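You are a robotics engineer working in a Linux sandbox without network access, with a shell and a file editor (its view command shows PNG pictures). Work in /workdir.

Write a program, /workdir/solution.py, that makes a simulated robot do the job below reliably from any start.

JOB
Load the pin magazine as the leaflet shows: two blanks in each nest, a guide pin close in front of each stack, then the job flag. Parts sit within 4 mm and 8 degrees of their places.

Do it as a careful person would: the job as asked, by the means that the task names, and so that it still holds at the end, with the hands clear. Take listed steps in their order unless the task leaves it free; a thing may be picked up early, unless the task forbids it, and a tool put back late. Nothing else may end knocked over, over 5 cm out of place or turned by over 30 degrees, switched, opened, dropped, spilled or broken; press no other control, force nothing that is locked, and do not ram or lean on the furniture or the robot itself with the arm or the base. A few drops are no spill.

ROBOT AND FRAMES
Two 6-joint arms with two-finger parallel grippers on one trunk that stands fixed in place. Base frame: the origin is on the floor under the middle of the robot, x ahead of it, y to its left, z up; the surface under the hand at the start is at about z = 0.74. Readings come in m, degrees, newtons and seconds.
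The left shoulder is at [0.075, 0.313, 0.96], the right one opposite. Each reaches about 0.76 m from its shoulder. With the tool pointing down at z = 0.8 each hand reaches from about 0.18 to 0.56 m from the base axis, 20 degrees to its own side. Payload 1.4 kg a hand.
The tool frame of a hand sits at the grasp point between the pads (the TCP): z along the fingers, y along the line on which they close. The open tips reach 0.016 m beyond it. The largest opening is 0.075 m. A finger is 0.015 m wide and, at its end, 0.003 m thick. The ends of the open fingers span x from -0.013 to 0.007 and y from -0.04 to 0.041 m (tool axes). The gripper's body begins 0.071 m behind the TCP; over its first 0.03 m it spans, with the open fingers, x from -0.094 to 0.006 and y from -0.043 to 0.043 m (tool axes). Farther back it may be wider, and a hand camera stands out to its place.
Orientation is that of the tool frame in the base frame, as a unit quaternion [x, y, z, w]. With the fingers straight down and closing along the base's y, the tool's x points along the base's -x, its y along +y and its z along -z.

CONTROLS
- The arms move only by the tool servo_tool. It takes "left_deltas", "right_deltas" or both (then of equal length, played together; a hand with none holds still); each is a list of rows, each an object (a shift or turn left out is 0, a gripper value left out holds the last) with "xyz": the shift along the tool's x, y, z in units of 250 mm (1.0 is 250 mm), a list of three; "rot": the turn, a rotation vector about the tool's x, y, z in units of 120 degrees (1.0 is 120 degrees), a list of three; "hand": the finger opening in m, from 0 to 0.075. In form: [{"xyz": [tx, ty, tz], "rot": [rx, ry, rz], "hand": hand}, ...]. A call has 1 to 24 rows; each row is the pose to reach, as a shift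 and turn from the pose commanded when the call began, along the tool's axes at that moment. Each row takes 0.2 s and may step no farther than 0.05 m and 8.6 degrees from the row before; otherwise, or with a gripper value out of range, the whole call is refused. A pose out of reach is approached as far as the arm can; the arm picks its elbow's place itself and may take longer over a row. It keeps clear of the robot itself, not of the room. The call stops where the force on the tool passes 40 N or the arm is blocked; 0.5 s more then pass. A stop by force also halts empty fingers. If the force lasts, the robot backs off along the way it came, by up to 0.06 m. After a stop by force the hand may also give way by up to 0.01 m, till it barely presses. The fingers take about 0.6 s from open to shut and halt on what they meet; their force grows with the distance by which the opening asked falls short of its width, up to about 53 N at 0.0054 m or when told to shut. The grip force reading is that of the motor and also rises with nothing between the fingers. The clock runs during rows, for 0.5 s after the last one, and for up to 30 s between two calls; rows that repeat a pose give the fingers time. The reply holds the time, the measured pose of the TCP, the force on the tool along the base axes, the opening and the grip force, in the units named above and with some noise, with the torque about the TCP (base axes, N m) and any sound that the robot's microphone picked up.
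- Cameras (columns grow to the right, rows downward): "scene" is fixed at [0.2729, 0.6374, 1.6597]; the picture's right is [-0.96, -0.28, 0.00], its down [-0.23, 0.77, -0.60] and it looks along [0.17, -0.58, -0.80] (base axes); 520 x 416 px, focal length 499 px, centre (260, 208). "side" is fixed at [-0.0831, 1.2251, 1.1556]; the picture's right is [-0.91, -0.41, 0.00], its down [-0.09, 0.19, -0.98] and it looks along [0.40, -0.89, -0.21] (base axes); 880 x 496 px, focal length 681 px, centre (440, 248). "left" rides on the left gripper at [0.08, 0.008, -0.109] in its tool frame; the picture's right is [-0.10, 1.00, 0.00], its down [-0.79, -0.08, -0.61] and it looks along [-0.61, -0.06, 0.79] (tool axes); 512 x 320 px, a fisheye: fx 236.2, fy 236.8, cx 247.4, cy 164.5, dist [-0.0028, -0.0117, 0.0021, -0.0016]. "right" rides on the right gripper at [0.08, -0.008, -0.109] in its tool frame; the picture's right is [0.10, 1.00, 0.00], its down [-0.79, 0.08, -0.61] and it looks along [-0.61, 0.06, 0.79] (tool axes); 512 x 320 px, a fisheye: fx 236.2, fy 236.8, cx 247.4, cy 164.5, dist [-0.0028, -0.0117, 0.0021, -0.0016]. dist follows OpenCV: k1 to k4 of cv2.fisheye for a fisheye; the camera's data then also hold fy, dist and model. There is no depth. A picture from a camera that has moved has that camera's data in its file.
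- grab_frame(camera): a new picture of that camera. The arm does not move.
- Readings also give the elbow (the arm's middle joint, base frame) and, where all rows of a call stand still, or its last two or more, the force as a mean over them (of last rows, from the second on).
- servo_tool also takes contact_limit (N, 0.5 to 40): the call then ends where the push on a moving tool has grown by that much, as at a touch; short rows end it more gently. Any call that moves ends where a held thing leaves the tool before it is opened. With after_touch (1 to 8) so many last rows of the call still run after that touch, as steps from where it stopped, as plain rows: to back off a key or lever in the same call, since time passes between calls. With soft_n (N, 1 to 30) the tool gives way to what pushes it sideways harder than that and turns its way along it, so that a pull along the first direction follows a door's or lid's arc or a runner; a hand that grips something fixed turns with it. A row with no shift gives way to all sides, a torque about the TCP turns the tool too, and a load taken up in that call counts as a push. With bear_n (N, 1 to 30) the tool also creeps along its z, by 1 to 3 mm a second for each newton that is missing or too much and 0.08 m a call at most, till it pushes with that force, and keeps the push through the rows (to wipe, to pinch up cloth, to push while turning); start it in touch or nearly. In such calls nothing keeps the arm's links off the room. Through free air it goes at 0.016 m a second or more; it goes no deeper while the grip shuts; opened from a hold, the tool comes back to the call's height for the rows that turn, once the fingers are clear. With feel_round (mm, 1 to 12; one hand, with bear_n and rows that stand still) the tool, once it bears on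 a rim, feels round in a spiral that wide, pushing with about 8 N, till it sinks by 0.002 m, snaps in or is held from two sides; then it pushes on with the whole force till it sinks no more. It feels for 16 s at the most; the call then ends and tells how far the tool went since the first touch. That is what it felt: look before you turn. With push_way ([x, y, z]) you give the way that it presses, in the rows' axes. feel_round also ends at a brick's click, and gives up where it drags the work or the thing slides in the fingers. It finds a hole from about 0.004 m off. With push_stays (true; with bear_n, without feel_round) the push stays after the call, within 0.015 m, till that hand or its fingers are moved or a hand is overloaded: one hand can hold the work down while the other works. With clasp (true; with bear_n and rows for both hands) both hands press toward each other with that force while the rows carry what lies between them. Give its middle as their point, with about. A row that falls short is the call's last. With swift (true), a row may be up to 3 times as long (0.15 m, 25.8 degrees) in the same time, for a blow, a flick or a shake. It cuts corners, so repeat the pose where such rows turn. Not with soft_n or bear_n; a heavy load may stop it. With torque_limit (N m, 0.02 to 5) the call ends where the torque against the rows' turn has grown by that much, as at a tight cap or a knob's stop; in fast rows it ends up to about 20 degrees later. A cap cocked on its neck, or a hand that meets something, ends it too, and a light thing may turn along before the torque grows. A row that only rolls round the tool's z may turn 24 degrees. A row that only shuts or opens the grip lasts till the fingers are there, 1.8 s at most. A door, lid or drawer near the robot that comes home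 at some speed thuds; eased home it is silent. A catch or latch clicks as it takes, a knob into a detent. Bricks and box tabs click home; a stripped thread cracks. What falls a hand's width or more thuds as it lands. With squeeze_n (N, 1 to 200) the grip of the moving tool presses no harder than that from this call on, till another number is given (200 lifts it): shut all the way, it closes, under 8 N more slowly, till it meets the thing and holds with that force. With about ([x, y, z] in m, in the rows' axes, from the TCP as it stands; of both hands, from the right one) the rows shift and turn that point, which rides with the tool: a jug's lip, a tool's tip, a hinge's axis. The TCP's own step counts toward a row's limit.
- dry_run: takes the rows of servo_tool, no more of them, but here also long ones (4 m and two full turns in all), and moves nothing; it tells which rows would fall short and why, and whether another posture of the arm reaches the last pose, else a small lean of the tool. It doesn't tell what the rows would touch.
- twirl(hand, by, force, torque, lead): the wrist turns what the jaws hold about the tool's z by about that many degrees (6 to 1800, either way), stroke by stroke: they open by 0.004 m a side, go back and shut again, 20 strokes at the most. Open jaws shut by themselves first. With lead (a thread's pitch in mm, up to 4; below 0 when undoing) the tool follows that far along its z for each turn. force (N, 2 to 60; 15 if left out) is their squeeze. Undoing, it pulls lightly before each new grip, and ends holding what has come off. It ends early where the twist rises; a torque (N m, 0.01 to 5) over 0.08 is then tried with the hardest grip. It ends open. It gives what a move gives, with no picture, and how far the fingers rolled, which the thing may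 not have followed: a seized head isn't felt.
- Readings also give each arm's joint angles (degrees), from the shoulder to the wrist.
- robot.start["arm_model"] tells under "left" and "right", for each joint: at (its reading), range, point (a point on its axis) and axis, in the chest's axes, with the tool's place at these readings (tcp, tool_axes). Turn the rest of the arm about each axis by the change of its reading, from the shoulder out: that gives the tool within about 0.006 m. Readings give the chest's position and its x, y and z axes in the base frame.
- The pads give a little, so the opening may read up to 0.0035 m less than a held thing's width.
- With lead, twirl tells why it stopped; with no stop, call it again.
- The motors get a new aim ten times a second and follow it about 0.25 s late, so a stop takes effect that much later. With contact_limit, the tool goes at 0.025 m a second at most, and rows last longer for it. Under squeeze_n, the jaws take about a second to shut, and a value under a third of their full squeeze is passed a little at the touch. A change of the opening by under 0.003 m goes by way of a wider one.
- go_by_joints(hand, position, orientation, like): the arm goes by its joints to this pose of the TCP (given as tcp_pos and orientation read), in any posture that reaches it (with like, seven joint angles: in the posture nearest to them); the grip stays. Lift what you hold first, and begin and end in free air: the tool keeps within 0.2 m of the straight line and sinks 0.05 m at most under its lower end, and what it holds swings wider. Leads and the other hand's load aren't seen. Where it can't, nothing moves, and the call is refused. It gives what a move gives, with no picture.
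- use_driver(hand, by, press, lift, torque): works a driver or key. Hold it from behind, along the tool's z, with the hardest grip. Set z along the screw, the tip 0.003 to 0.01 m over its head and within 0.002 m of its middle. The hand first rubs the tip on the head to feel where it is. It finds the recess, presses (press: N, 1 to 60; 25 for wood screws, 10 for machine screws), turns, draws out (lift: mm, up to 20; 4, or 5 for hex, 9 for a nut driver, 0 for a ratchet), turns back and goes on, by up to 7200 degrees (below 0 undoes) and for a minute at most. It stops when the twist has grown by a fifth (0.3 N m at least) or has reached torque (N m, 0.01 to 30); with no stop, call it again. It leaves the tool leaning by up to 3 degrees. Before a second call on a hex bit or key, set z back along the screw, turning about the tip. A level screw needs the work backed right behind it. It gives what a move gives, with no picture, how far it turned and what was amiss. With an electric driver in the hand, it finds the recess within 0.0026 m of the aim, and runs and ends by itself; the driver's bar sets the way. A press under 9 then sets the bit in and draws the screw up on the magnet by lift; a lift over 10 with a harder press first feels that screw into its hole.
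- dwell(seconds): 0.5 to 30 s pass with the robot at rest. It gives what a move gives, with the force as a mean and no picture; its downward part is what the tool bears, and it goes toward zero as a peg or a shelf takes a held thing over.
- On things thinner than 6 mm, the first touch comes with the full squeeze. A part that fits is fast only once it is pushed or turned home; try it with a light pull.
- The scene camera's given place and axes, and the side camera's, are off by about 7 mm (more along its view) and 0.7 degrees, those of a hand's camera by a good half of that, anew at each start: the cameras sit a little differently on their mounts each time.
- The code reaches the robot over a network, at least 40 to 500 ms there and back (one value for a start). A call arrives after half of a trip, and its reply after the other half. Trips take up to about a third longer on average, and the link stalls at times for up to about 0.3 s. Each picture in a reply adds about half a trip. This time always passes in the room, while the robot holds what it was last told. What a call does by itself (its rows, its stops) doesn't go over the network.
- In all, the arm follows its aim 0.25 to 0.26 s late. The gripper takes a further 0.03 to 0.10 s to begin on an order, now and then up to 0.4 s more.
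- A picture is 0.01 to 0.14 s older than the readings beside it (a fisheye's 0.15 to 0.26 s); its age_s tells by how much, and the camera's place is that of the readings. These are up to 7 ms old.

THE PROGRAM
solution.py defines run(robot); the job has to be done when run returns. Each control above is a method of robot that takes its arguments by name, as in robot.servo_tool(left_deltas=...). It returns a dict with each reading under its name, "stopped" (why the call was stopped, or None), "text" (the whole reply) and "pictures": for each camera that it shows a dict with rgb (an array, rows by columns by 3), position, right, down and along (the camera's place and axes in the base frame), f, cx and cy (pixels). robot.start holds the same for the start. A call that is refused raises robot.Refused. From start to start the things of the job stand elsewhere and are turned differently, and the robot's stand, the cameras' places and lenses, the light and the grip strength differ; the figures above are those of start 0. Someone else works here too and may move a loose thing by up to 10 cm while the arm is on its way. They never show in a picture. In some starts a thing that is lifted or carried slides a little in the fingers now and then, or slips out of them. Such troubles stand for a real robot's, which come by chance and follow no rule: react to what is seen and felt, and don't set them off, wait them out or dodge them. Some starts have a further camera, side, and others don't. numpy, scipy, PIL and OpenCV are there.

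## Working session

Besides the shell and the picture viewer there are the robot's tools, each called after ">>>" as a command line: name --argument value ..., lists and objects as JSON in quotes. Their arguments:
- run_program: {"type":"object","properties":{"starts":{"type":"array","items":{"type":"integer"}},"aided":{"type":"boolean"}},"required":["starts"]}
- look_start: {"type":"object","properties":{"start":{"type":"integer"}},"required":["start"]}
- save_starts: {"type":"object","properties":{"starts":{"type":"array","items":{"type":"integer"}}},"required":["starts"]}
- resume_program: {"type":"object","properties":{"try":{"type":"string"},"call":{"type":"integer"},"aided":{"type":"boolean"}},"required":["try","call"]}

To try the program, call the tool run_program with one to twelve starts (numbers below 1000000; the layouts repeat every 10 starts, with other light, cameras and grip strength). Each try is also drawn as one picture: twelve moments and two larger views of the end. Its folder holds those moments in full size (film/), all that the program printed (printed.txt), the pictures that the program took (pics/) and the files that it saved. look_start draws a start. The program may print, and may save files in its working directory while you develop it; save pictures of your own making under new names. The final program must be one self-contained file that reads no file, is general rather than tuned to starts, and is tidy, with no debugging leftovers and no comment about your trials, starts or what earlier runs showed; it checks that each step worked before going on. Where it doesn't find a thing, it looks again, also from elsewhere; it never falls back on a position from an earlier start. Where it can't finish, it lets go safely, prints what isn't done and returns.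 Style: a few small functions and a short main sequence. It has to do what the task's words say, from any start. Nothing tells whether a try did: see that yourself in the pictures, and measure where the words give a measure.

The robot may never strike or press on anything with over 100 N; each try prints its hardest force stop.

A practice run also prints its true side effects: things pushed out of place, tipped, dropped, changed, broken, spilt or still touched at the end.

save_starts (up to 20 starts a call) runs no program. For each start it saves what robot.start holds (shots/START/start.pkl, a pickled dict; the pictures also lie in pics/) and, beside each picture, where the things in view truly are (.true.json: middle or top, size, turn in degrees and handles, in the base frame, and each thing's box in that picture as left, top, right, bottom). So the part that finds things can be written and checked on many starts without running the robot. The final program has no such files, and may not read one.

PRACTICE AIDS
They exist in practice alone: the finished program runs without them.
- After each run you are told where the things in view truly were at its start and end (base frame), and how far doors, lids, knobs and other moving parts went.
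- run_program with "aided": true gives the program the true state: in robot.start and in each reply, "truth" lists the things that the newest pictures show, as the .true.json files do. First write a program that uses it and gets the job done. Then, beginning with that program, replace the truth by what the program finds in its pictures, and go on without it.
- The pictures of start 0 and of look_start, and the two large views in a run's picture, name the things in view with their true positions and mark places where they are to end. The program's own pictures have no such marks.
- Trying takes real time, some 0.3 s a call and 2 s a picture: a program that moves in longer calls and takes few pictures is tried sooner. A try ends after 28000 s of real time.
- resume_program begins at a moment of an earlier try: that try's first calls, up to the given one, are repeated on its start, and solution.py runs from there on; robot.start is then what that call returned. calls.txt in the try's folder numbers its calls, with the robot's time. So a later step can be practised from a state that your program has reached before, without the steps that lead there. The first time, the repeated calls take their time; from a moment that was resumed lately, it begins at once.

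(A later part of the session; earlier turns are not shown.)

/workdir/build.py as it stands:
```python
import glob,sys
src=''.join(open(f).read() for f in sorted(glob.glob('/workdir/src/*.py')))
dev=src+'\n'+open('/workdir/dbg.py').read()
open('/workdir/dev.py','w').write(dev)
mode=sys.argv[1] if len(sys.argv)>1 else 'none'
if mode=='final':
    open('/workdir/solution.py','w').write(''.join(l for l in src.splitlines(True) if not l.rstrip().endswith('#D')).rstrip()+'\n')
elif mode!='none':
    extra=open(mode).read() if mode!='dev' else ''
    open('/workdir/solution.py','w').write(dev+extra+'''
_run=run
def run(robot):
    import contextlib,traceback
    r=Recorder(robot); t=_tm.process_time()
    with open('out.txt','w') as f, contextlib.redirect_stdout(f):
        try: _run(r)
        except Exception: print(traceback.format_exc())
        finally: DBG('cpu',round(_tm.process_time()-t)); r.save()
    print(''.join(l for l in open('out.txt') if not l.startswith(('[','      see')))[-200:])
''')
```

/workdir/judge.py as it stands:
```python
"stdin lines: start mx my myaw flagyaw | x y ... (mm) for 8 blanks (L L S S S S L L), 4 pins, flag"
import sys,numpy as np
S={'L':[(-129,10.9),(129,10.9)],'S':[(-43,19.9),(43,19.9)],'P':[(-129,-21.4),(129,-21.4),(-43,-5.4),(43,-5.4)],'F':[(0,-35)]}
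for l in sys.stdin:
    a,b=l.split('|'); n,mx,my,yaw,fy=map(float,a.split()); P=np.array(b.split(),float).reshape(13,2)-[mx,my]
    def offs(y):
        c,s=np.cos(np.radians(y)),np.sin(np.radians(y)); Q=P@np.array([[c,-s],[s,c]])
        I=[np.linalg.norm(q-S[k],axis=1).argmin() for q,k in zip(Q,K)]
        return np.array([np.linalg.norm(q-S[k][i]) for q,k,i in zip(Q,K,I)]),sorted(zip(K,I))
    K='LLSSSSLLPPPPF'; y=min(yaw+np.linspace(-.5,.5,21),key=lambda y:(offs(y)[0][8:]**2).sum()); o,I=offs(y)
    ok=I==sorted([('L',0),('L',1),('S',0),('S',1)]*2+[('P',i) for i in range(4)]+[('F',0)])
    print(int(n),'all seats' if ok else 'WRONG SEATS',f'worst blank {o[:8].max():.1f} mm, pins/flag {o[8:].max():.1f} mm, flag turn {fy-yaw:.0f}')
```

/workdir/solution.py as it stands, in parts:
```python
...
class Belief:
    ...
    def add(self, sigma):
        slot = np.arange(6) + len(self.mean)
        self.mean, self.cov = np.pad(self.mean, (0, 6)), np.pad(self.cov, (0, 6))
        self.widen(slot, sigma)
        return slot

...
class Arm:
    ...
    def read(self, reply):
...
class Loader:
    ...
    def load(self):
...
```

View /workdir/runs/040_start117/film.png

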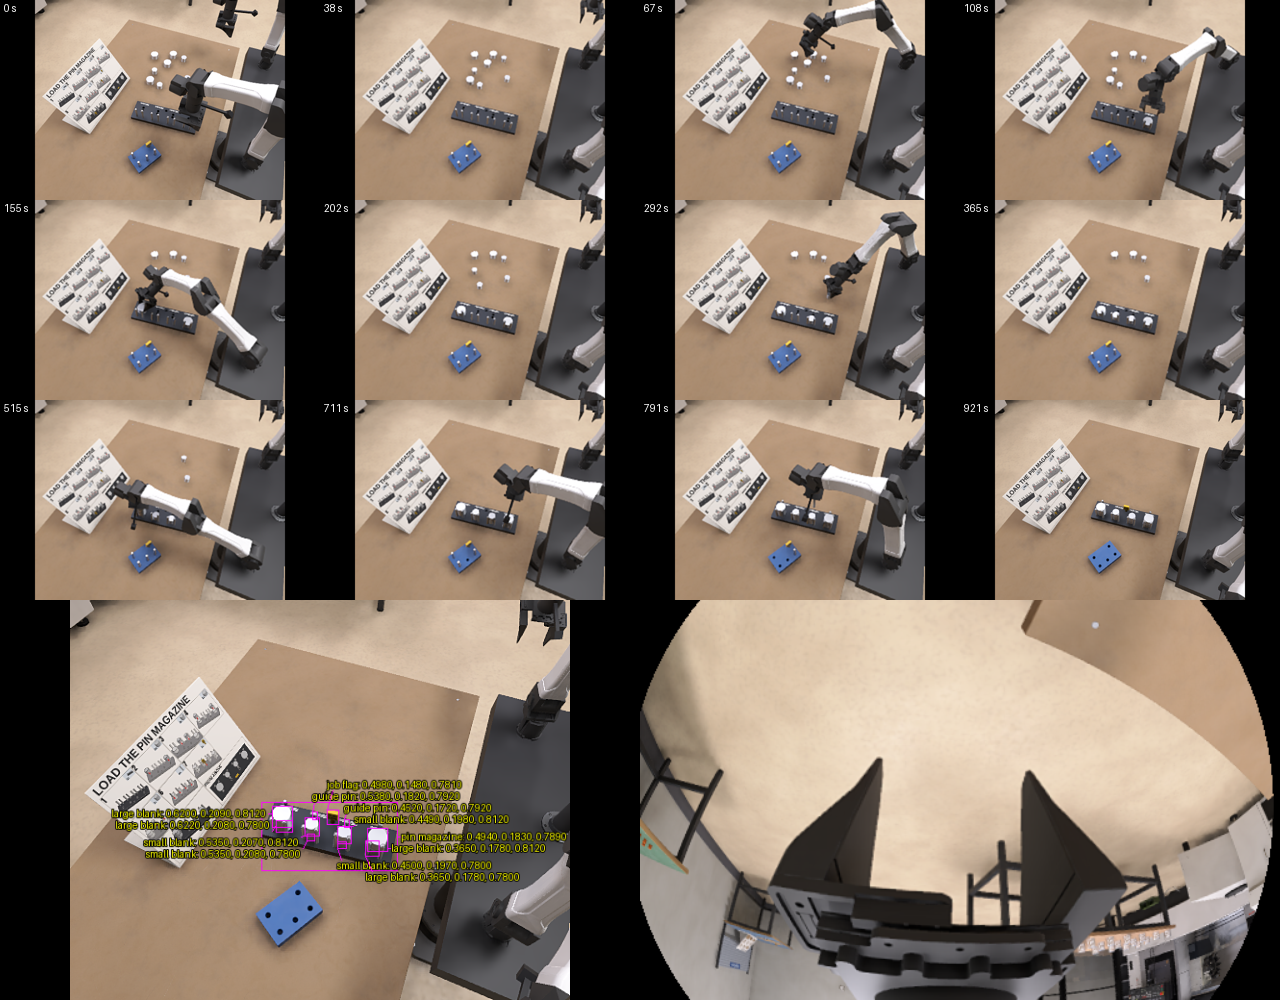

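```bash
cd /workdir && export OMP_NUM_THREADS=1 OPENBLAS_NUM_THREADS=1 && cat > t44.py <<'E'
import pickle,glob,cv2,numpy as np
ims=[]
for d in sorted(glob.glob('runs/040_*')):
    start,log=pickle.load(open(d+'/rec.pkl','rb')); best=None
    for n,k,a in log:
        if n=='grab_frame' and k['camera']=='scene':
            best=a['pictures']['scene']['rgb']; break
    g=best.astype(int); m=np.uint8((g.min(2)>0.86*g.max(2))&(g.mean(2)>140))
    m=cv2.morphologyEx(m,cv2.MORPH_CLOSE,np.ones((9,9))); m=cv2.morphologyEx(m,cv2.MORPH_OPEN,np.ones((25,25)))
    p=a['pictures']['scene']; q=np.array([0.85,0.08,0.82])-p['position']; c=np.array([q@p['right'],q@p['down']])/(q@p['along'])*p['f']+[p['cx'],p['cy']]
    im=cv2.getRectSubPix(best,(240,220),tuple(map(float,c))); im=cv2.resize(im,None,fx=1.65,fy=1.65,interpolation=cv2.INTER_CUBIC)
    cv2.putText(im,d[-3:],(5,25),0,.8,(255,0,0),2); ims.append(im)
ims+=[ims[0]*0]*2
cv2.imwrite('v/a.png',np.vstack([np.hstack(ims[i:i+4]) for i in range(0,12,4)])[:,:,::-1])
E
python t44.py; python build.py final; awk 'length>120' solution.py | wc -l; wc solution.py; python -m pyflakes solution.py 2>&1 | head; grep -n "DBG\|#D" solution.py
```

```text
0
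 1768 10767 88259 solution.py
python3.13: No module named pyflakes
```

View /workdir/v/a.png

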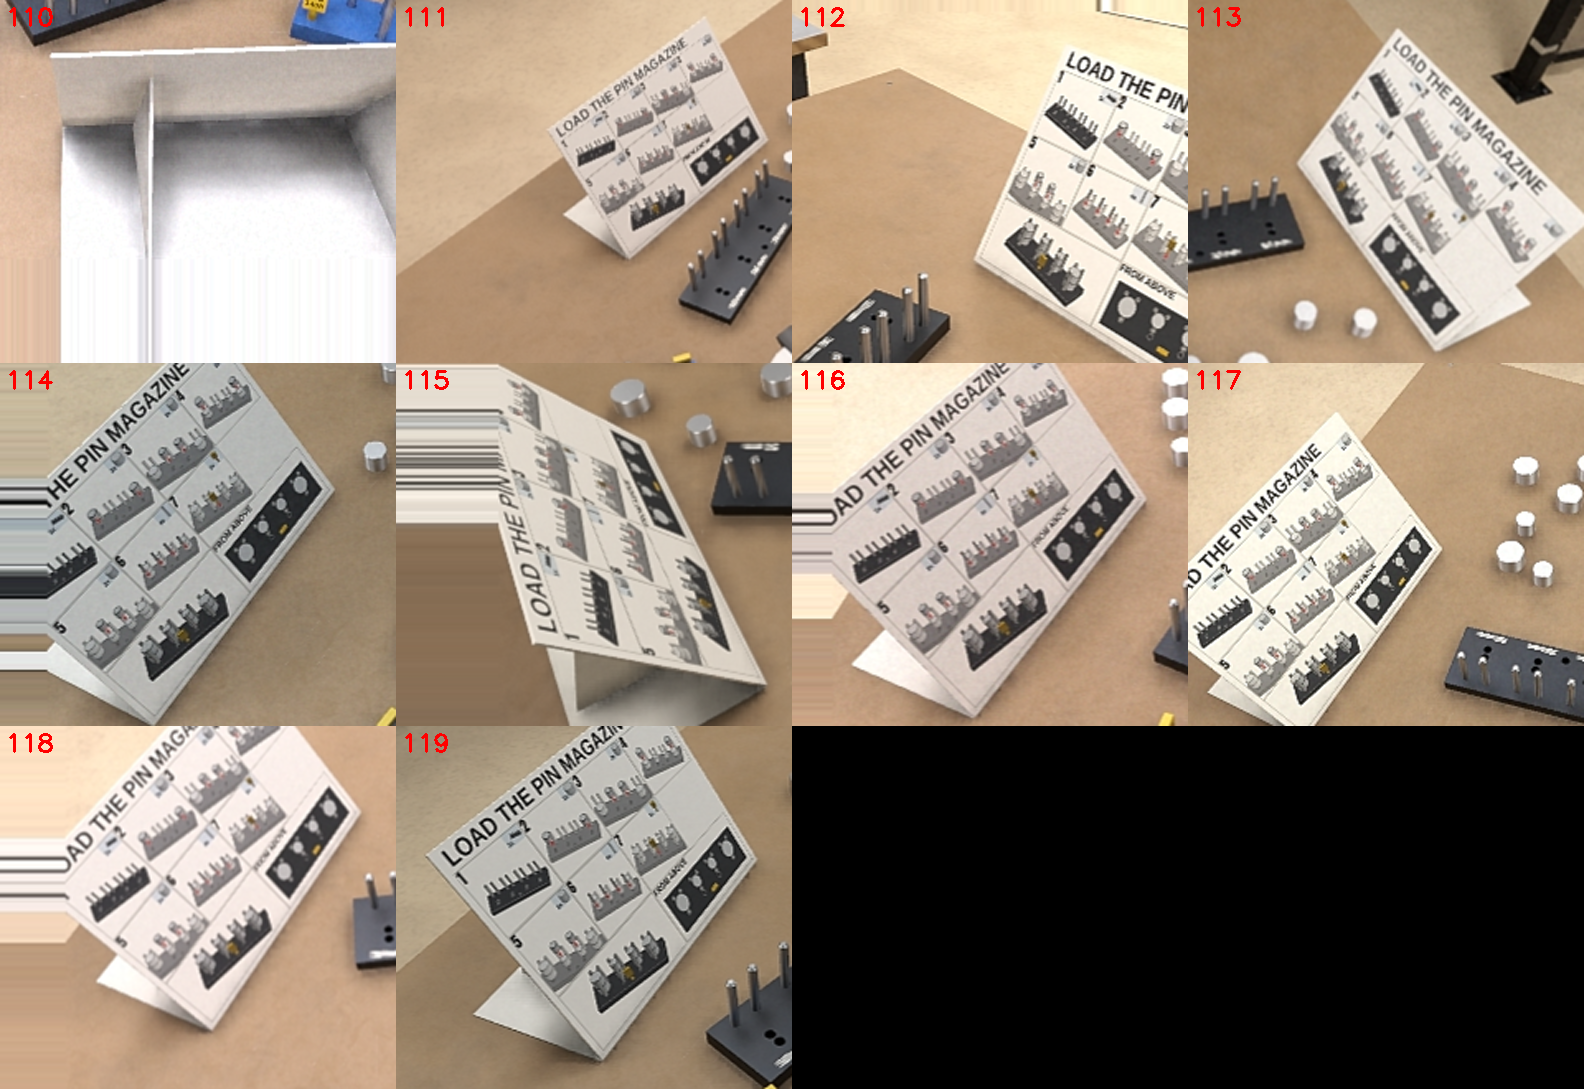

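```bash
cd /workdir && cat > lint.py <<'E'
import ast,collections,builtins,symtable
src=open('solution.py').read(); t=ast.parse(src)
loads=collections.Counter(); attrs=collections.Counter(); stores=set(); astores=set(); defs=set()
for n in ast.walk(t):
    if isinstance(n,ast.Name): (loads.update([n.id]) if isinstance(n.ctx,ast.Load) else stores.add(n.id))
    elif isinstance(n,ast.Attribute): (attrs.update([n.attr]) if isinstance(n.ctx,ast.Load) else astores.add(n.attr))
    elif isinstance(n,(ast.FunctionDef,ast.ClassDef)): defs.add(n.name)
    elif isinstance(n,ast.alias): stores.add(n.asname or n.name)
print('unused names',[s for s in stores if not loads[s]]); print('unused attrs',[s for s in astores if not attrs[s]])
print('unused defs',[s for s in defs if not loads[s] and not attrs[s]])
for f in ast.walk(t):
    if isinstance(f,ast.FunctionDef):
        L={n.id for n in ast.walk(f) if isinstance(n,ast.Name) and isinstance(n.ctx,ast.Load)}
        S={n.id for n in ast.walk(f) if isinstance(n,ast.Name) and isinstance(n.ctx,ast.Store)}|{a.arg for a in f.args.args}
        if S-L-{'_','self'}: print(f.name,'unused',S-L-{'_','self'})
        if f.end_lineno-f.lineno>24: print(f.name,'lines',f.end_lineno-f.lineno+1)
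top=symtable.symtable(src,'s','exec'); G={s.get_name() for s in top.get_symbols() if s.is_assigned() or s.is_imported()}
def walk(tb):
    for s in tb.get_symbols():
        if s.is_global() and s.get_name() not in G and not hasattr(builtins,s.get_name()): print('undefined',tb.get_name(),s.get_name())
    for c in tb.get_children(): walk(c)
walk(top)
E
python lint.py; grep -n "open(\|import " solution.py; grep -n "#" solution.py | grep -v "# ---" | cut -c1-170
```

```text
unused names ['_']
unused attrs []
unused defs ['run', '__init__']
match lines 44
carries lines 33
7:from collections import Counter, namedtuple
8:from functools import cached_property, lru_cache
9:from itertools import product
11:import cv2
12:import numpy as np
13:from numpy.linalg import inv, norm
14:from scipy.spatial.distance import cdist
15:from scipy.spatial.transform import Rotation
99:# An upright box or cylinder; foot is the middle of its underside, chamfer a width and a depth.
101:# Tip heights: how many mm above its foot the fingertips may be on a gripped thing, the firmer grip first.
114:# The magazine's own axes, in mm: x along its row of nests, y toward its fixed pins.
133:BEAM = box((70, 0, 740), 230, 860, 142)  # the robot's own, with the room under it
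135:# A finger in the tool's axes: at each z its thickness and the x of its slanted edge.
243:# An outline has one row for each edge point: place, tangent, outward direction and polarity
244:# (1: brighter outside, -1: darker outside, 0: any change of colour).
269:    if depth > 2 * MM and norm(eye - top) < 0.16:  # the chamfer's near edges show better than the far rim
364:        self.patches, self.leads = [], []  # what may be the lost thing, and what was taken for it
554:            cov = np.pad(slope @ cross, (0, 1)) + np.diag([0] * 6 + [0.2 ** 2])  # the last: blur's bias
765:        if body.shape is PIN and is_lying(body.pose):  # its flanks then mirror the ground
771:            return None  # against its stack a pin may barely show
945:STIFFNESS = np.array([80, 80, 80, 10, 10, 10])  # N m / rad
946:OWN_LOAD = 0.5  # N of the hand's weight that the motors don't make up for
1189:# Start and end are the part's poses on its parent and on the seat's; grip is the tool's pose on the part.
1191:# Start is the tool's pose from the part's place, sweep the changes of the joints, seat where the part should get to.
1197:BRUSH = 5 * MM  # round a lying part the open fingertips may brush the ground
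1198:OPEN_LANE = 0.45  # this far to the side, a nudged blank is clear of both the leaflet and the table's end
1199:GIVE = 9 * MM  # the soft arm gives way by about this much as it pushes a blank
1201:RESERVE = np.array([0, 0, 9, 0, 0, 0]) * DEG  # a straighter elbow is too unsteady for gripping
1255:    steady = 1.2 if seat.pose[2, 3] < (PLATE + 1) * MM else 0.73  # in radii; an upper blank must not tip off
1390:        # From a lying seat it is enough that the part can be stood up.
1423:# Views of the magazine: how far along it, from what distance, at what pitch and swing of the hand.
1425:# Views of the table: the bearing from the left arm's base, the distance from it and the pitch of the hand.
1427:# Aims for a hole, in mm ahead of the hand: under load the foot of a pin skates away from it.
1637:        if stands and arm.pose[2, 2] > -0.65:  # a flat hand sees it only edge-on
```

>>> run_program --starts '[120,121,122,123,124,125,126,127,128,129]'

```text
start 120: the program ran to its end; ended at 719 s after 441 calls; force stops 0; side effects: none; picture: runs/041_start120/film.png
truly, at the start (base frame, m): pin magazine middle [0.453, 0.08, 0.789], turned -69.0 degrees; large blank middle [0.347, -0.154, 0.756], turned -89.0 degrees; large blank middle [0.539, -0.378, 0.756], turned 132.0 degrees; small blank middle [0.431, -0.25, 0.756], turned -41.0 degrees; small blank middle [0.661, -0.157, 0.756], turned 79.0 degrees; small blank middle [0.532, -0.142, 0.756], turned 10.0 degrees; small blank middle [0.337, -0.222, 0.756], turned -26.0 degrees; large blank middle [0.651, -0.268, 0.756], turned -142.0 degrees; large blank middle [0.518, -0.238, 0.756], turned 46.0 degrees; guide pin middle [0.578, 0.416, 0.792], turned -121.0 degrees; guide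 pin middle [0.555, 0.377, 0.792], turned -121.0 degrees; guide pin middle [0.532, 0.338, 0.792], turned -121.0 degrees; guide pin middle [0.621, 0.39, 0.792], turned -121.0 degrees; job flag middle [0.574, 0.313, 0.781], turned -121.0 degrees; pin rack middle [0.576, 0.364, 0.753], turned -121.0 degrees
truly, at the end (base frame, m): pin magazine middle [0.453, 0.08, 0.789], turned -69.0 degrees; large blank middle [0.416, 0.205, 0.78], turned -6.0 degrees; large blank middle [0.416, 0.205, 0.812], turned 163.0 degrees; small blank middle [0.487, 0.048, 0.812], turned 20.0 degrees; small blank middle [0.487, 0.048, 0.78], turned 100.0 degrees; small blank middle [0.455, 0.128, 0.78], turned 21.0 degrees; small blank middle [0.455, 0.128, 0.812], turned 65.0 degrees; large blank middle [0.51, -0.035, 0.78], turned -121.0 degrees; large blank middle [0.51, -0.036, 0.812], turned 67.0 degrees; guide pin middle [0.463, 0.039, 0.792], turned -102.0 degrees; guide pin middle [0.432, 0.118, 0.792], turned -108.0 degrees; guide pin middle [0.385, 0.193, 0.792], turned -99.0 degrees; guide pin middle [0.48, -0.047, 0.792], turned -119.0 degrees; job flag middle [0.42, 0.068, 0.781], turned -69.0 degrees
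Setback: the left hand stays 2 mm off its goal.
Setback: the left arm stopped: stopped in row 8 (left hand): the held thing left the tool; the commanded pose is now the measured one.
Setback: the guide pin is no longer between the fingers.
The magazine is loaded.

start 121: the program ran to its end; ended at 728 s after 390 calls; force stops 0; side effects: none; picture: runs/041_start121/film.png
truly, at the start (base frame, m): pin magazine middle [0.561, -0.043, 0.789], turned -76.0 degrees; large blank middle [0.421, -0.278, 0.756], turned -76.0 degrees; large blank middle [0.625, -0.492, 0.756], turned -96.0 degrees; small blank middle [0.4, -0.381, 0.756], turned -47.0 degrees; small blank middle [0.642, -0.267, 0.756], turned -78.0 degrees; small blank middle [0.561, -0.324, 0.756], turned 21.0 degrees; small blank middle [0.462, -0.473, 0.756], turned -41.0 degrees; large blank middle [0.728, -0.387, 0.756], turned 9.0 degrees; large blank middle [0.57, -0.406, 0.756], turned 20.0 degrees; guide pin middle [0.448, 0.353, 0.792], turned -121.0 degrees; guide pin middle [0.425, 0.314, 0.792], turned -121.0 degrees; guide pin middle [0.402, 0.276, 0.792], turned -121.0 degrees; guide pin middle [0.491, 0.327, 0.792], turned -121.0 degrees; job flag middle [0.444, 0.25, 0.781], turned -121.0 degrees; pin rack middle [0.446, 0.301, 0.753], turned -121.0 degrees
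truly, at the end (base frame, m): pin magazine middle [0.561, -0.043, 0.789], turned -76.0 degrees; large blank middle [0.54, 0.085, 0.812], turned -110.0 degrees; large blank middle [0.54, 0.085, 0.78], turned -51.0 degrees; small blank middle [0.591, -0.08, 0.812], turned 28.0 degrees; small blank middle [0.591, -0.08, 0.78], turned -72.0 degrees; small blank middle [0.57, 0.004, 0.812], turned 37.0 degrees; small blank middle [0.57, 0.004, 0.78], turned -6.0 degrees; large blank middle [0.603, -0.165, 0.812], turned 24.0 degrees; large blank middle [0.603, -0.167, 0.78], turned 45.0 degrees; guide pin middle [0.545, -0.003, 0.792], turned -126.0 degrees; guide pin middle [0.508, 0.077, 0.792], turned -106.0 degrees; guide pin middle [0.572, -0.173, 0.792], turned -166.0 degrees; guide pin middle [0.566, -0.086, 0.792], turned -147.0 degrees; job flag middle [0.527, -0.052, 0.781], turned -76.0 degrees
The magazine is loaded.

start 122: the program ran to its end; ended at 857 s after 483 calls; force stops 0; side effects: none; picture: runs/041_start122/film.png
truly, at the start (base frame, m): pin magazine middle [0.461, -0.067, 0.789], turned -160.0 degrees; large blank middle [0.657, -0.24, 0.756], turned -127.0 degrees; large blank middle [0.614, -0.502, 0.756], turned -57.0 degrees; small blank middle [0.485, -0.282, 0.756], turned -143.0 degrees; small blank middle [0.7, -0.329, 0.756], turned -69.0 degrees; small blank middle [0.551, -0.226, 0.756], turned -48.0 degrees; small blank middle [0.538, -0.425, 0.756], turned -48.0 degrees; large blank middle [0.705, -0.412, 0.756], turned 3.0 degrees; large blank middle [0.621, -0.4, 0.756], turned 32.0 degrees; guide pin middle [0.426, 0.29, 0.792], turned -56.0 degrees; guide pin middle [0.451, 0.252, 0.792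], turned -56.0 degrees; guide pin middle [0.476, 0.215, 0.792], turned -56.0 degrees; guide pin middle [0.468, 0.318, 0.792], turned -56.0 degrees; job flag middle [0.518, 0.243, 0.781], turned -56.0 degrees; pin rack middle [0.472, 0.266, 0.753], turned -56.0 degrees
truly, at the end (base frame, m): pin magazine middle [0.461, -0.067, 0.789], turned -160.0 degrees; large blank middle [0.586, -0.033, 0.812], turned -126.0 degrees; large blank middle [0.344, -0.123, 0.78], turned -96.0 degrees; small blank middle [0.509, -0.071, 0.78], turned -32.0 degrees; small blank middle [0.428, -0.101, 0.812], turned -128.0 degrees; small blank middle [0.509, -0.071, 0.812], turned -27.0 degrees; small blank middle [0.428, -0.101, 0.78], turned -17.0 degrees; large blank middle [0.344, -0.123, 0.812], turned -36.0 degrees; large blank middle [0.587, -0.033, 0.78], turned 43.0 degrees; guide pin middle [0.333, -0.093, 0.792], turned -129.0 degrees; guide pin middle [0.5, -0.047, 0.792], turned -120.0 degrees; guide pin middle [0.419, -0.077, 0.792], turned -120.0 degrees; guide pin middle [0.575, -0.003, 0.792], turned -129.0 degrees; job flag middle [0.449, -0.035, 0.781], turned -160.0 degrees
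The magazine is loaded.

start 123: the program ran to its end; ended at 918 s after 505 calls; force stops 0; side effects: none; picture: runs/041_start123/film.png
truly, at the start (base frame, m): pin magazine middle [0.53, 0.138, 0.789], turned -8.0 degrees; large blank middle [0.42, 0.013, 0.756], turned -98.0 degrees; large blank middle [0.67, -0.292, 0.756], turned -72.0 degrees; small blank middle [0.437, -0.08, 0.756], turned 37.0 degrees; small blank middle [0.719, -0.105, 0.756], turned -70.0 degrees; small blank middle [0.639, -0.06, 0.756], turned -24.0 degrees; small blank middle [0.486, -0.289, 0.756], turned 41.0 degrees; large blank middle [0.705, -0.209, 0.756], turned 21.0 degrees; large blank middle [0.525, -0.116, 0.756], turned 17.0 degrees; guide pin middle [0.5, 0.541, 0.792], turned -102.0 degrees; guide pin middle [0.49, 0.497, 0.792], turned -102.0 degrees; guide pin middle [0.481, 0.453, 0.792], turned -102.0 degrees; guide pin middle [0.549, 0.53, 0.792], turned -102.0 degrees; job flag middle [0.53, 0.442, 0.781], turned -102.0 degrees; pin rack middle [0.515, 0.492, 0.753], turned -102.0 degrees
truly, at the end (base frame, m): pin magazine middle [0.53, 0.138, 0.789], turned -8.0 degrees; large blank middle [0.66, 0.13, 0.78], turned -25.0 degrees; large blank middle [0.404, 0.167, 0.812], turned 9.0 degrees; small blank middle [0.49, 0.164, 0.812], turned 88.0 degrees; small blank middle [0.576, 0.151, 0.78], turned -8.0 degrees; small blank middle [0.49, 0.164, 0.78], turned 38.0 degrees; small blank middle [0.575, 0.152, 0.812], turned 143.0 degrees; large blank middle [0.659, 0.131, 0.812], turned 113.0 degrees; large blank middle [0.404, 0.168, 0.78], turned 78.0 degrees; guide pin middle [0.572, 0.126, 0.792], turned 142.0 degrees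; guide pin middle [0.487, 0.139, 0.792], turned -68.0 degrees; guide pin middle [0.655, 0.099, 0.792], turned 151.0 degrees; guide pin middle [0.399, 0.135, 0.792], turned 133.0 degrees; job flag middle [0.525, 0.104, 0.781], turned -8.0 degrees
Setback: the left arm stopped: stopped in row 8 (left hand): the held thing left the tool; the commanded pose is now the measured one.
Setback: the large blank is no longer between the fingers.
Setback: the right arm stopped: stopped in row 8 (right hand): the held thing left the tool; the commanded pose is now the measured one.
Setback: the small blank is no longer between the fingers.
The magazine is loaded.

start 124: the program ran to its end; ended at 866 s after 421 calls; force stops 0; side effects: none; picture: runs/041_start124/film.png
truly, at the start (base frame, m): pin magazine middle [0.531, -0.073, 0.789], turned -72.0 degrees; large blank middle [0.506, -0.316, 0.756], turned -86.0 degrees; large blank middle [0.696, -0.495, 0.756], turned -178.0 degrees; small blank middle [0.433, -0.359, 0.756], turned -63.0 degrees; small blank middle [0.717, -0.265, 0.756], turned -21.0 degrees; small blank middle [0.732, -0.188, 0.756], turned -44.0 degrees; small blank middle [0.523, -0.412, 0.756], turned -21.0 degrees; large blank middle [0.797, -0.378, 0.756], turned 13.0 degrees; large blank middle [0.687, -0.419, 0.756], turned 16.0 degrees; guide pin middle [0.466, 0.303, 0.792], turned -100.0 degrees; guide pin middle [0.458, 0.259, 0.792], turned -100.0 degrees; guide pin middle [0.45, 0.214, 0.792], turned -100.0 degrees; guide pin middle [0.515, 0.294, 0.792], turned -100.0 degrees; job flag middle [0.499, 0.205, 0.781], turned -100.0 degrees; pin rack middle [0.482, 0.254, 0.753], turned -100.0 degrees
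truly, at the end (base frame, m): pin magazine middle [0.531, -0.073, 0.789], turned -72.0 degrees; large blank middle [0.501, 0.052, 0.78], turned -68.0 degrees; large blank middle [0.5, 0.052, 0.812], turned -139.0 degrees; small blank middle [0.563, -0.108, 0.78], turned -4.0 degrees; small blank middle [0.536, -0.027, 0.812], turned -13.0 degrees; small blank middle [0.563, -0.108, 0.812], turned -55.0 degrees; small blank middle [0.536, -0.026, 0.78], turned 7.0 degrees; large blank middle [0.582, -0.192, 0.812], turned 60.0 degrees; large blank middle [0.582, -0.192, 0.78], turned 65.0 degrees; guide pin middle [0.512, -0.034, 0.792], turned -91.0 degrees; guide pin middle [0.47, 0.042, 0.792], turned -72.0 degrees; guide pin middle [0.552, -0.202, 0.792], turned -131.0 degrees; guide pin middle [0.539, -0.116, 0.792], turned -101.0 degrees; job flag middle [0.497, -0.085, 0.781], turned -71.0 degrees
The magazine is loaded.

start 125: the program ran to its end; ended at 845 s after 492 calls; force stops 0; side effects: none; picture: runs/041_start125/film.png
truly, at the start (base frame, m): pin magazine middle [0.533, 0.086, 0.789], turned -31.0 degrees; large blank middle [0.545, -0.142, 0.756], turned -92.0 degrees; large blank middle [0.642, -0.412, 0.756], turned -124.0 degrees; small blank middle [0.439, -0.232, 0.756], turned 47.0 degrees; small blank middle [0.681, -0.097, 0.756], turned -21.0 degrees; small blank middle [0.571, -0.253, 0.756], turned -42.0 degrees; small blank middle [0.403, -0.301, 0.756], turned -18.0 degrees; large blank middle [0.751, -0.213, 0.756], turned 11.0 degrees; large blank middle [0.658, -0.314, 0.756], turned 41.0 degrees; guide pin middle [0.494, 0.42, 0.792], turned -73.0 degrees; guide pin middle [0.507, 0.377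, 0.792], turned -73.0 degrees; guide pin middle [0.52, 0.334, 0.792], turned -73.0 degrees; guide pin middle [0.541, 0.434, 0.792], turned -73.0 degrees; job flag middle [0.568, 0.348, 0.781], turned -73.0 degrees; pin rack middle [0.531, 0.384, 0.753], turned -73.0 degrees
truly, at the end (base frame, m): pin magazine middle [0.533, 0.086, 0.789], turned -31.0 degrees; large blank middle [0.429, 0.162, 0.812], turned -54.0 degrees; large blank middle [0.429, 0.161, 0.78], turned -57.0 degrees; small blank middle [0.581, 0.081, 0.78], turned 54.0 degrees; small blank middle [0.581, 0.082, 0.812], turned 140.0 degrees; small blank middle [0.507, 0.124, 0.78], turned -14.0 degrees; small blank middle [0.507, 0.125, 0.812], turned -9.0 degrees; large blank middle [0.65, 0.03, 0.812], turned 48.0 degrees; large blank middle [0.65, 0.03, 0.78], turned 88.0 degrees; guide pin middle [0.412, 0.134, 0.792], turned -30.0 degrees; guide pin middle [0.568, 0.06, 0.792], turned -51.0 degrees; guide pin middle [0.494, 0.104, 0.792], turned -21.0 degrees; guide pin middle [0.633, 0.002, 0.792], turned -159.0 degrees; job flag middle [0.516, 0.056, 0.781], turned -31.0 degrees
Setback: the right arm stopped: stopped in row 7 (right hand): the held thing left the tool; the commanded pose is now the measured one.
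Setback: the small blank is no longer between the fingers.
Setback: the right arm stopped: stopped in row 10 (right hand): the held thing left the tool; the commanded pose is now the measured one.
Setback: the small blank is no longer between the fingers.
Setback: the small blank does not show clearly.
The magazine is loaded.

start 126: the program ran to its end; ended at 792 s after 413 calls; force stops 0; side effects: none; picture: runs/041_start126/film.png
truly, at the start (base frame, m): pin magazine middle [0.498, 0.033, 0.789], turned -108.0 degrees; large blank middle [0.392, -0.203, 0.756], turned -80.0 degrees; large blank middle [0.696, -0.389, 0.756], turned -85.0 degrees; small blank middle [0.49, -0.256, 0.756], turned -63.0 degrees; small blank middle [0.648, -0.209, 0.756], turned -56.0 degrees; small blank middle [0.579, -0.198, 0.756], turned -77.0 degrees; small blank middle [0.378, -0.276, 0.756], turned 77.0 degrees; large blank middle [0.678, -0.304, 0.756], turned 27.0 degrees; large blank middle [0.589, -0.343, 0.756], turned 13.0 degrees; guide pin middle [0.52, 0.412, 0.792], turned -98.0 degrees; guide pin middle [0.514, 0.367, 0.792], turned -98.0 degrees; guide pin middle [0.507, 0.323, 0.792], turned -98.0 degrees; guide pin middle [0.57, 0.404, 0.792], turned -98.0 degrees; job flag middle [0.556, 0.315, 0.781], turned -98.0 degrees; pin rack middle [0.538, 0.364, 0.753], turned -98.0 degrees
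truly, at the end (base frame, m): pin magazine middle [0.498, 0.033, 0.789], turned -108.0 degrees; large blank middle [0.548, 0.152, 0.78], turned -79.0 degrees; large blank middle [0.549, 0.153, 0.812], turned -82.0 degrees; small blank middle [0.504, -0.015, 0.78], turned -90.0 degrees; small blank middle [0.504, -0.014, 0.812], turned -83.0 degrees; small blank middle [0.531, 0.067, 0.812], turned -114.0 degrees; small blank middle [0.531, 0.067, 0.78], turned 119.0 degrees; large blank middle [0.469, -0.093, 0.812], turned 9.0 degrees; large blank middle [0.469, -0.094, 0.78], turned -4.0 degrees; guide pin middle [0.48, -0.006, 0.792], turned -128.0 degrees; guide pin middle [0.518, 0.162, 0.792], turned -128.0 degrees; guide pin middle [0.506, 0.075, 0.792], turned -118.0 degrees; guide pin middle [0.439, -0.084, 0.792], turned -128.0 degrees; job flag middle [0.465, 0.043, 0.781], turned -108.0 degrees
Setback: the large blank is not where it was.
The magazine is loaded.

start 127: the program ran to its end; ended at 1123 s after 556 calls; force stops 0; side effects: none; picture: runs/041_start127/film.png
truly, at the start (base frame, m): pin magazine middle [0.494, 0.183, 0.789], turned 7.0 degrees; large blank middle [0.671, -0.02, 0.756], turned -95.0 degrees; large blank middle [0.616, -0.286, 0.756], turned -92.0 degrees; small blank middle [0.462, -0.12, 0.756], turned 166.0 degrees; small blank middle [0.602, -0.006, 0.756], turned -84.0 degrees; small blank middle [0.677, -0.103, 0.756], turned -38.0 degrees; small blank middle [0.537, -0.278, 0.756], turned -20.0 degrees; large blank middle [0.732, -0.232, 0.756], turned 37.0 degrees; large blank middle [0.624, -0.194, 0.756], turned 30.0 degrees; guide pin middle [0.504, 0.473, 0.792], turned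 -119.0 degrees; guide pin middle [0.482, 0.434, 0.792], turned -119.0 degrees; guide pin middle [0.46, 0.395, 0.792], turned -119.0 degrees; guide pin middle [0.548, 0.449, 0.792], turned -119.0 degrees; job flag middle [0.504, 0.37, 0.781], turned -119.0 degrees; pin rack middle [0.504, 0.422, 0.753], turned -119.0 degrees
truly, at the end (base frame, m): pin magazine middle [0.494, 0.183, 0.789], turned 7.0 degrees; large blank middle [0.622, 0.209, 0.78], turned -9.0 degrees; large blank middle [0.365, 0.178, 0.812], turned 3.0 degrees; small blank middle [0.535, 0.208, 0.812], turned 132.0 degrees; small blank middle [0.534, 0.208, 0.78], turned -137.0 degrees; small blank middle [0.45, 0.197, 0.78], turned 38.0 degrees; small blank middle [0.449, 0.197, 0.812], turned 76.0 degrees; large blank middle [0.622, 0.209, 0.812], turned 35.0 degrees; large blank middle [0.365, 0.178, 0.78], turned 117.0 degrees; guide pin middle [0.625, 0.177, 0.792], turned 146.0 degrees; guide pin middle [0.368, 0.146, 0.792], turned 136.0 degrees; guide pin middle [0.537, 0.182, 0.792], turned 147.0 degrees; guide pin middle [0.452, 0.172, 0.792], turned 137.0 degrees; job flag middle [0.498, 0.148, 0.781], turned 7.0 degrees
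Setback: the small blank is not where it was.
The magazine is loaded.

start 128: the program ran to its end; ended at 817 s after 465 calls; force stops 0; side effects: none; picture: runs/041_start128/film.png
truly, at the start (base frame, m): pin magazine middle [0.495, -0.06, 0.789], turned -153.0 degrees; large blank middle [0.385, -0.257, 0.756], turned -102.0 degrees; large blank middle [0.565, -0.432, 0.756], turned -111.0 degrees; small blank middle [0.495, -0.276, 0.756], turned 64.0 degrees; small blank middle [0.66, -0.243, 0.756], turned -37.0 degrees; small blank middle [0.555, -0.257, 0.756], turned 7.0 degrees; small blank middle [0.391, -0.338, 0.756], turned 20.0 degrees; large blank middle [0.654, -0.352, 0.756], turned -9.0 degrees; large blank middle [0.572, -0.325, 0.756], turned 1.0 degrees; guide pin middle [0.567, 0.394, 0.792], turned -101.0 degrees; guide pin middle [0.558, 0.35, 0.792], turned -101.0 degrees; guide pin middle [0.549, 0.306, 0.792], turned -101.0 degrees; guide pin middle [0.616, 0.384, 0.792], turned -101.0 degrees; job flag middle [0.598, 0.296, 0.781], turned -101.0 degrees; pin rack middle [0.582, 0.345, 0.753], turned -101.0 degrees
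truly, at the end (base frame, m): pin magazine middle [0.495, -0.06, 0.789], turned -153.0 degrees; large blank middle [0.615, -0.013, 0.78], turned -84.0 degrees; large blank middle [0.384, -0.128, 0.78], turned -154.0 degrees; small blank middle [0.465, -0.098, 0.78], turned 171.0 degrees; small blank middle [0.541, -0.059, 0.812], turned -38.0 degrees; small blank middle [0.465, -0.098, 0.812], turned 34.0 degrees; small blank middle [0.542, -0.059, 0.78], turned 17.0 degrees; large blank middle [0.615, -0.012, 0.812], turned 8.0 degrees; large blank middle [0.384, -0.128, 0.812], turned -73.0 degrees; guide pin middle [0.37, -0.099, 0.792], turned -173.0 degrees; guide pin middle [0.454, -0.075, 0.792], turned -173.0 degrees; guide pin middle [0.531, -0.036, 0.792], turned -164.0 degrees; guide pin middle [0.601, 0.016, 0.792], turned -173.0 degrees; job flag middle [0.479, -0.029, 0.781], turned -153.0 degrees
The magazine is loaded.

start 129: the program ran to its end; ended at 721 s after 405 calls; force stops 0; side effects: none; picture: runs/041_start129/film.png
truly, at the start (base frame, m): pin magazine middle [0.502, 0.037, 0.789], turned -108.0 degrees; large blank middle [0.455, -0.21, 0.756], turned 28.0 degrees; large blank middle [0.635, -0.461, 0.756], turned -90.0 degrees; small blank middle [0.499, -0.298, 0.756], turned -58.0 degrees; small blank middle [0.645, -0.298, 0.756], turned -45.0 degrees; small blank middle [0.528, -0.192, 0.756], turned 17.0 degrees; small blank middle [0.456, -0.396, 0.756], turned -32.0 degrees; large blank middle [0.738, -0.363, 0.756], turned 13.0 degrees; large blank middle [0.602, -0.382, 0.756], turned 46.0 degrees; guide pin middle [0.479, 0.376, 0.792], turned -115.0 degrees; guide pin middle [0.46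, 0.335, 0.792], turned -115.0 degrees; guide pin middle [0.441, 0.294, 0.792], turned -115.0 degrees; guide pin middle [0.524, 0.354, 0.792], turned -115.0 degrees; job flag middle [0.486, 0.273, 0.781], turned -115.0 degrees; pin rack middle [0.483, 0.324, 0.753], turned -115.0 degrees
truly, at the end (base frame, m): pin magazine middle [0.502, 0.037, 0.789], turned -108.0 degrees; large blank middle [0.553, 0.156, 0.78], turned 60.0 degrees; large blank middle [0.472, -0.089, 0.812], turned -98.0 degrees; small blank middle [0.506, -0.01, 0.78], turned -74.0 degrees; small blank middle [0.533, 0.071, 0.812], turned -63.0 degrees; small blank middle [0.534, 0.073, 0.78], turned -21.0 degrees; small blank middle [0.506, -0.01, 0.812], turned -68.0 degrees; large blank middle [0.553, 0.157, 0.812], turned 25.0 degrees; large blank middle [0.472, -0.088, 0.78], turned 38.0 degrees; guide pin middle [0.51, 0.08, 0.792], turned -148.0 degrees; guide pin middle [0.441, -0.078, 0.792], turned -138.0 degrees; guide pin middle [0.522, 0.166, 0.792], turned -139.0 degrees; guide pin middle [0.483, -0.002, 0.792], turned -148.0 degrees; job flag middle [0.469, 0.049, 0.781], turned -108.0 degrees
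Setback: the small blank is no longer between the fingers.
Setback: the right arm stopped: stopped in row 1 (right hand): the held thing left the tool; the commanded pose is now the measured one.
The magazine is loaded.
```

```bash
cd /workdir && cp -r src src_v10 && cp solution.py final_v10.py && python judge.py <<'E'
120 453 80 -69 -69 | 416 205 416 205 487 48 487 48 455 128 455 128 510 -35 510 -36 463 39 432 118 385 193 480 -47 420 68
121 561 -43 -76 -76 | 540 85 540 85 591 -80 591 -80 570 4 570 4 603 -165 603 -167 545 -3 508 77 572 -173 566 -86 527 -52
122 461 -67 -160 -160 | 586 -33 344 -123 509 -71 428 -101 509 -71 428 -101 344 -123 587 -33 333 -93 500 -47 419 -77 575 -3 449 -35
123 530 138 -8 -8 | 660 130 404 167 490 164 576 151 490 164 575 152 659 131 404 168 572 126 487 139 655 99 399 135 525 104
124 531 -73 -72 -71 | 501 52 500 52 563 -108 536 -27 563 -108 536 -26 582 -192 582 -192 512 -34 470 42 552 -202 539 -116 497 -85
125 533 86 -31 -31 | 429 162 429 161 581 81 581 82 507 124 507 125 650 30 650 30 412 134 568 60 494 104 633 2 516 56
126 498 33 -108 -108 | 548 152 549 153 504 -15 504 -14 531 67 531 67 469 -93 469 -94 480 -6 518 162 506 75 439 -84 465 43
127 494 183 7 7 | 622 209 365 178 535 208 534 208 450 197 449 197 622 209 365 178 625 177 368 146 537 182 452 172 498 148
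128 495 -60 -153 -153 | 615 -13 384 -128 465 -98 541 -59 465 -98 542 -59 615 -12 384 -128 370 -99 454 -75 531 -36 601 16 479 -29
129 502 37 -108 -108 | 553 156 472 -89 506 -10 533 71 534 73 506 -10 553 157 472 -88 510 80 441 -78 522 166 483 -2 469 49
E
ls runs/041_start129; grep -n -i "left the tool\|thud" runs/041_*/calls.txt | cut -c1-200 | head; head -c 600 runs/041_start129/calls.txt
```

```text
120 all seats worst blank 1.1 mm, pins/flag 1.2 mm, flag turn 0
121 all seats worst blank 1.8 mm, pins/flag 0.4 mm, flag turn 0
122 all seats worst blank 1.5 mm, pins/flag 1.2 mm, flag turn 0
123 all seats worst blank 1.0 mm, pins/flag 0.7 mm, flag turn 0
124 all seats worst blank 1.1 mm, pins/flag 1.2 mm, flag turn 1
125 all seats worst blank 1.4 mm, pins/flag 1.1 mm, flag turn 0
126 all seats worst blank 1.4 mm, pins/flag 1.1 mm, flag turn 0
127 all seats worst blank 1.2 mm, pins/flag 0.8 mm, flag turn 0
128 all seats worst blank 1.4 mm, pins/flag 0.8 mm, flag turn 0
129 all seats worst blank 1.5 mm, pins/flag 1.0 mm, flag turn 0
calls.txt
film
film.png
pics
printed.txt
solution.py
1 5.1 s servo_tool
2 8.6 s servo_tool
3 8.8 s grab_frame
4 13.9 s grab_frame
5 20.2 s servo_tool
6 21.3 s servo_tool
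7 21.5 s grab_frame
8 22.3 s grab_frame
9 26.5 s servo_tool
10 26.7 s grab_frame
11 27.2 s grab_frame
12 31.1 s servo_tool
13 31.3 s grab_frame
14 36.4 s servo_tool
15 36.7 s grab_frame
16 42.4 s servo_tool
17 48.0 s servo_tool
18 49.2 s servo_tool
19 49.4 s grab_frame
20 50.1 s grab_frame
21 54.6 s servo_tool
22 54.8 s grab_frame
23 55.6 s grab_frame
24 59.0 s servo_tool
25 59.1 s grab_frame
26 64.0 s servo_tool
27 64.2 s grab_frame
28 72.9 s servo_tool
29 75.2 s servo_tool
30 
```

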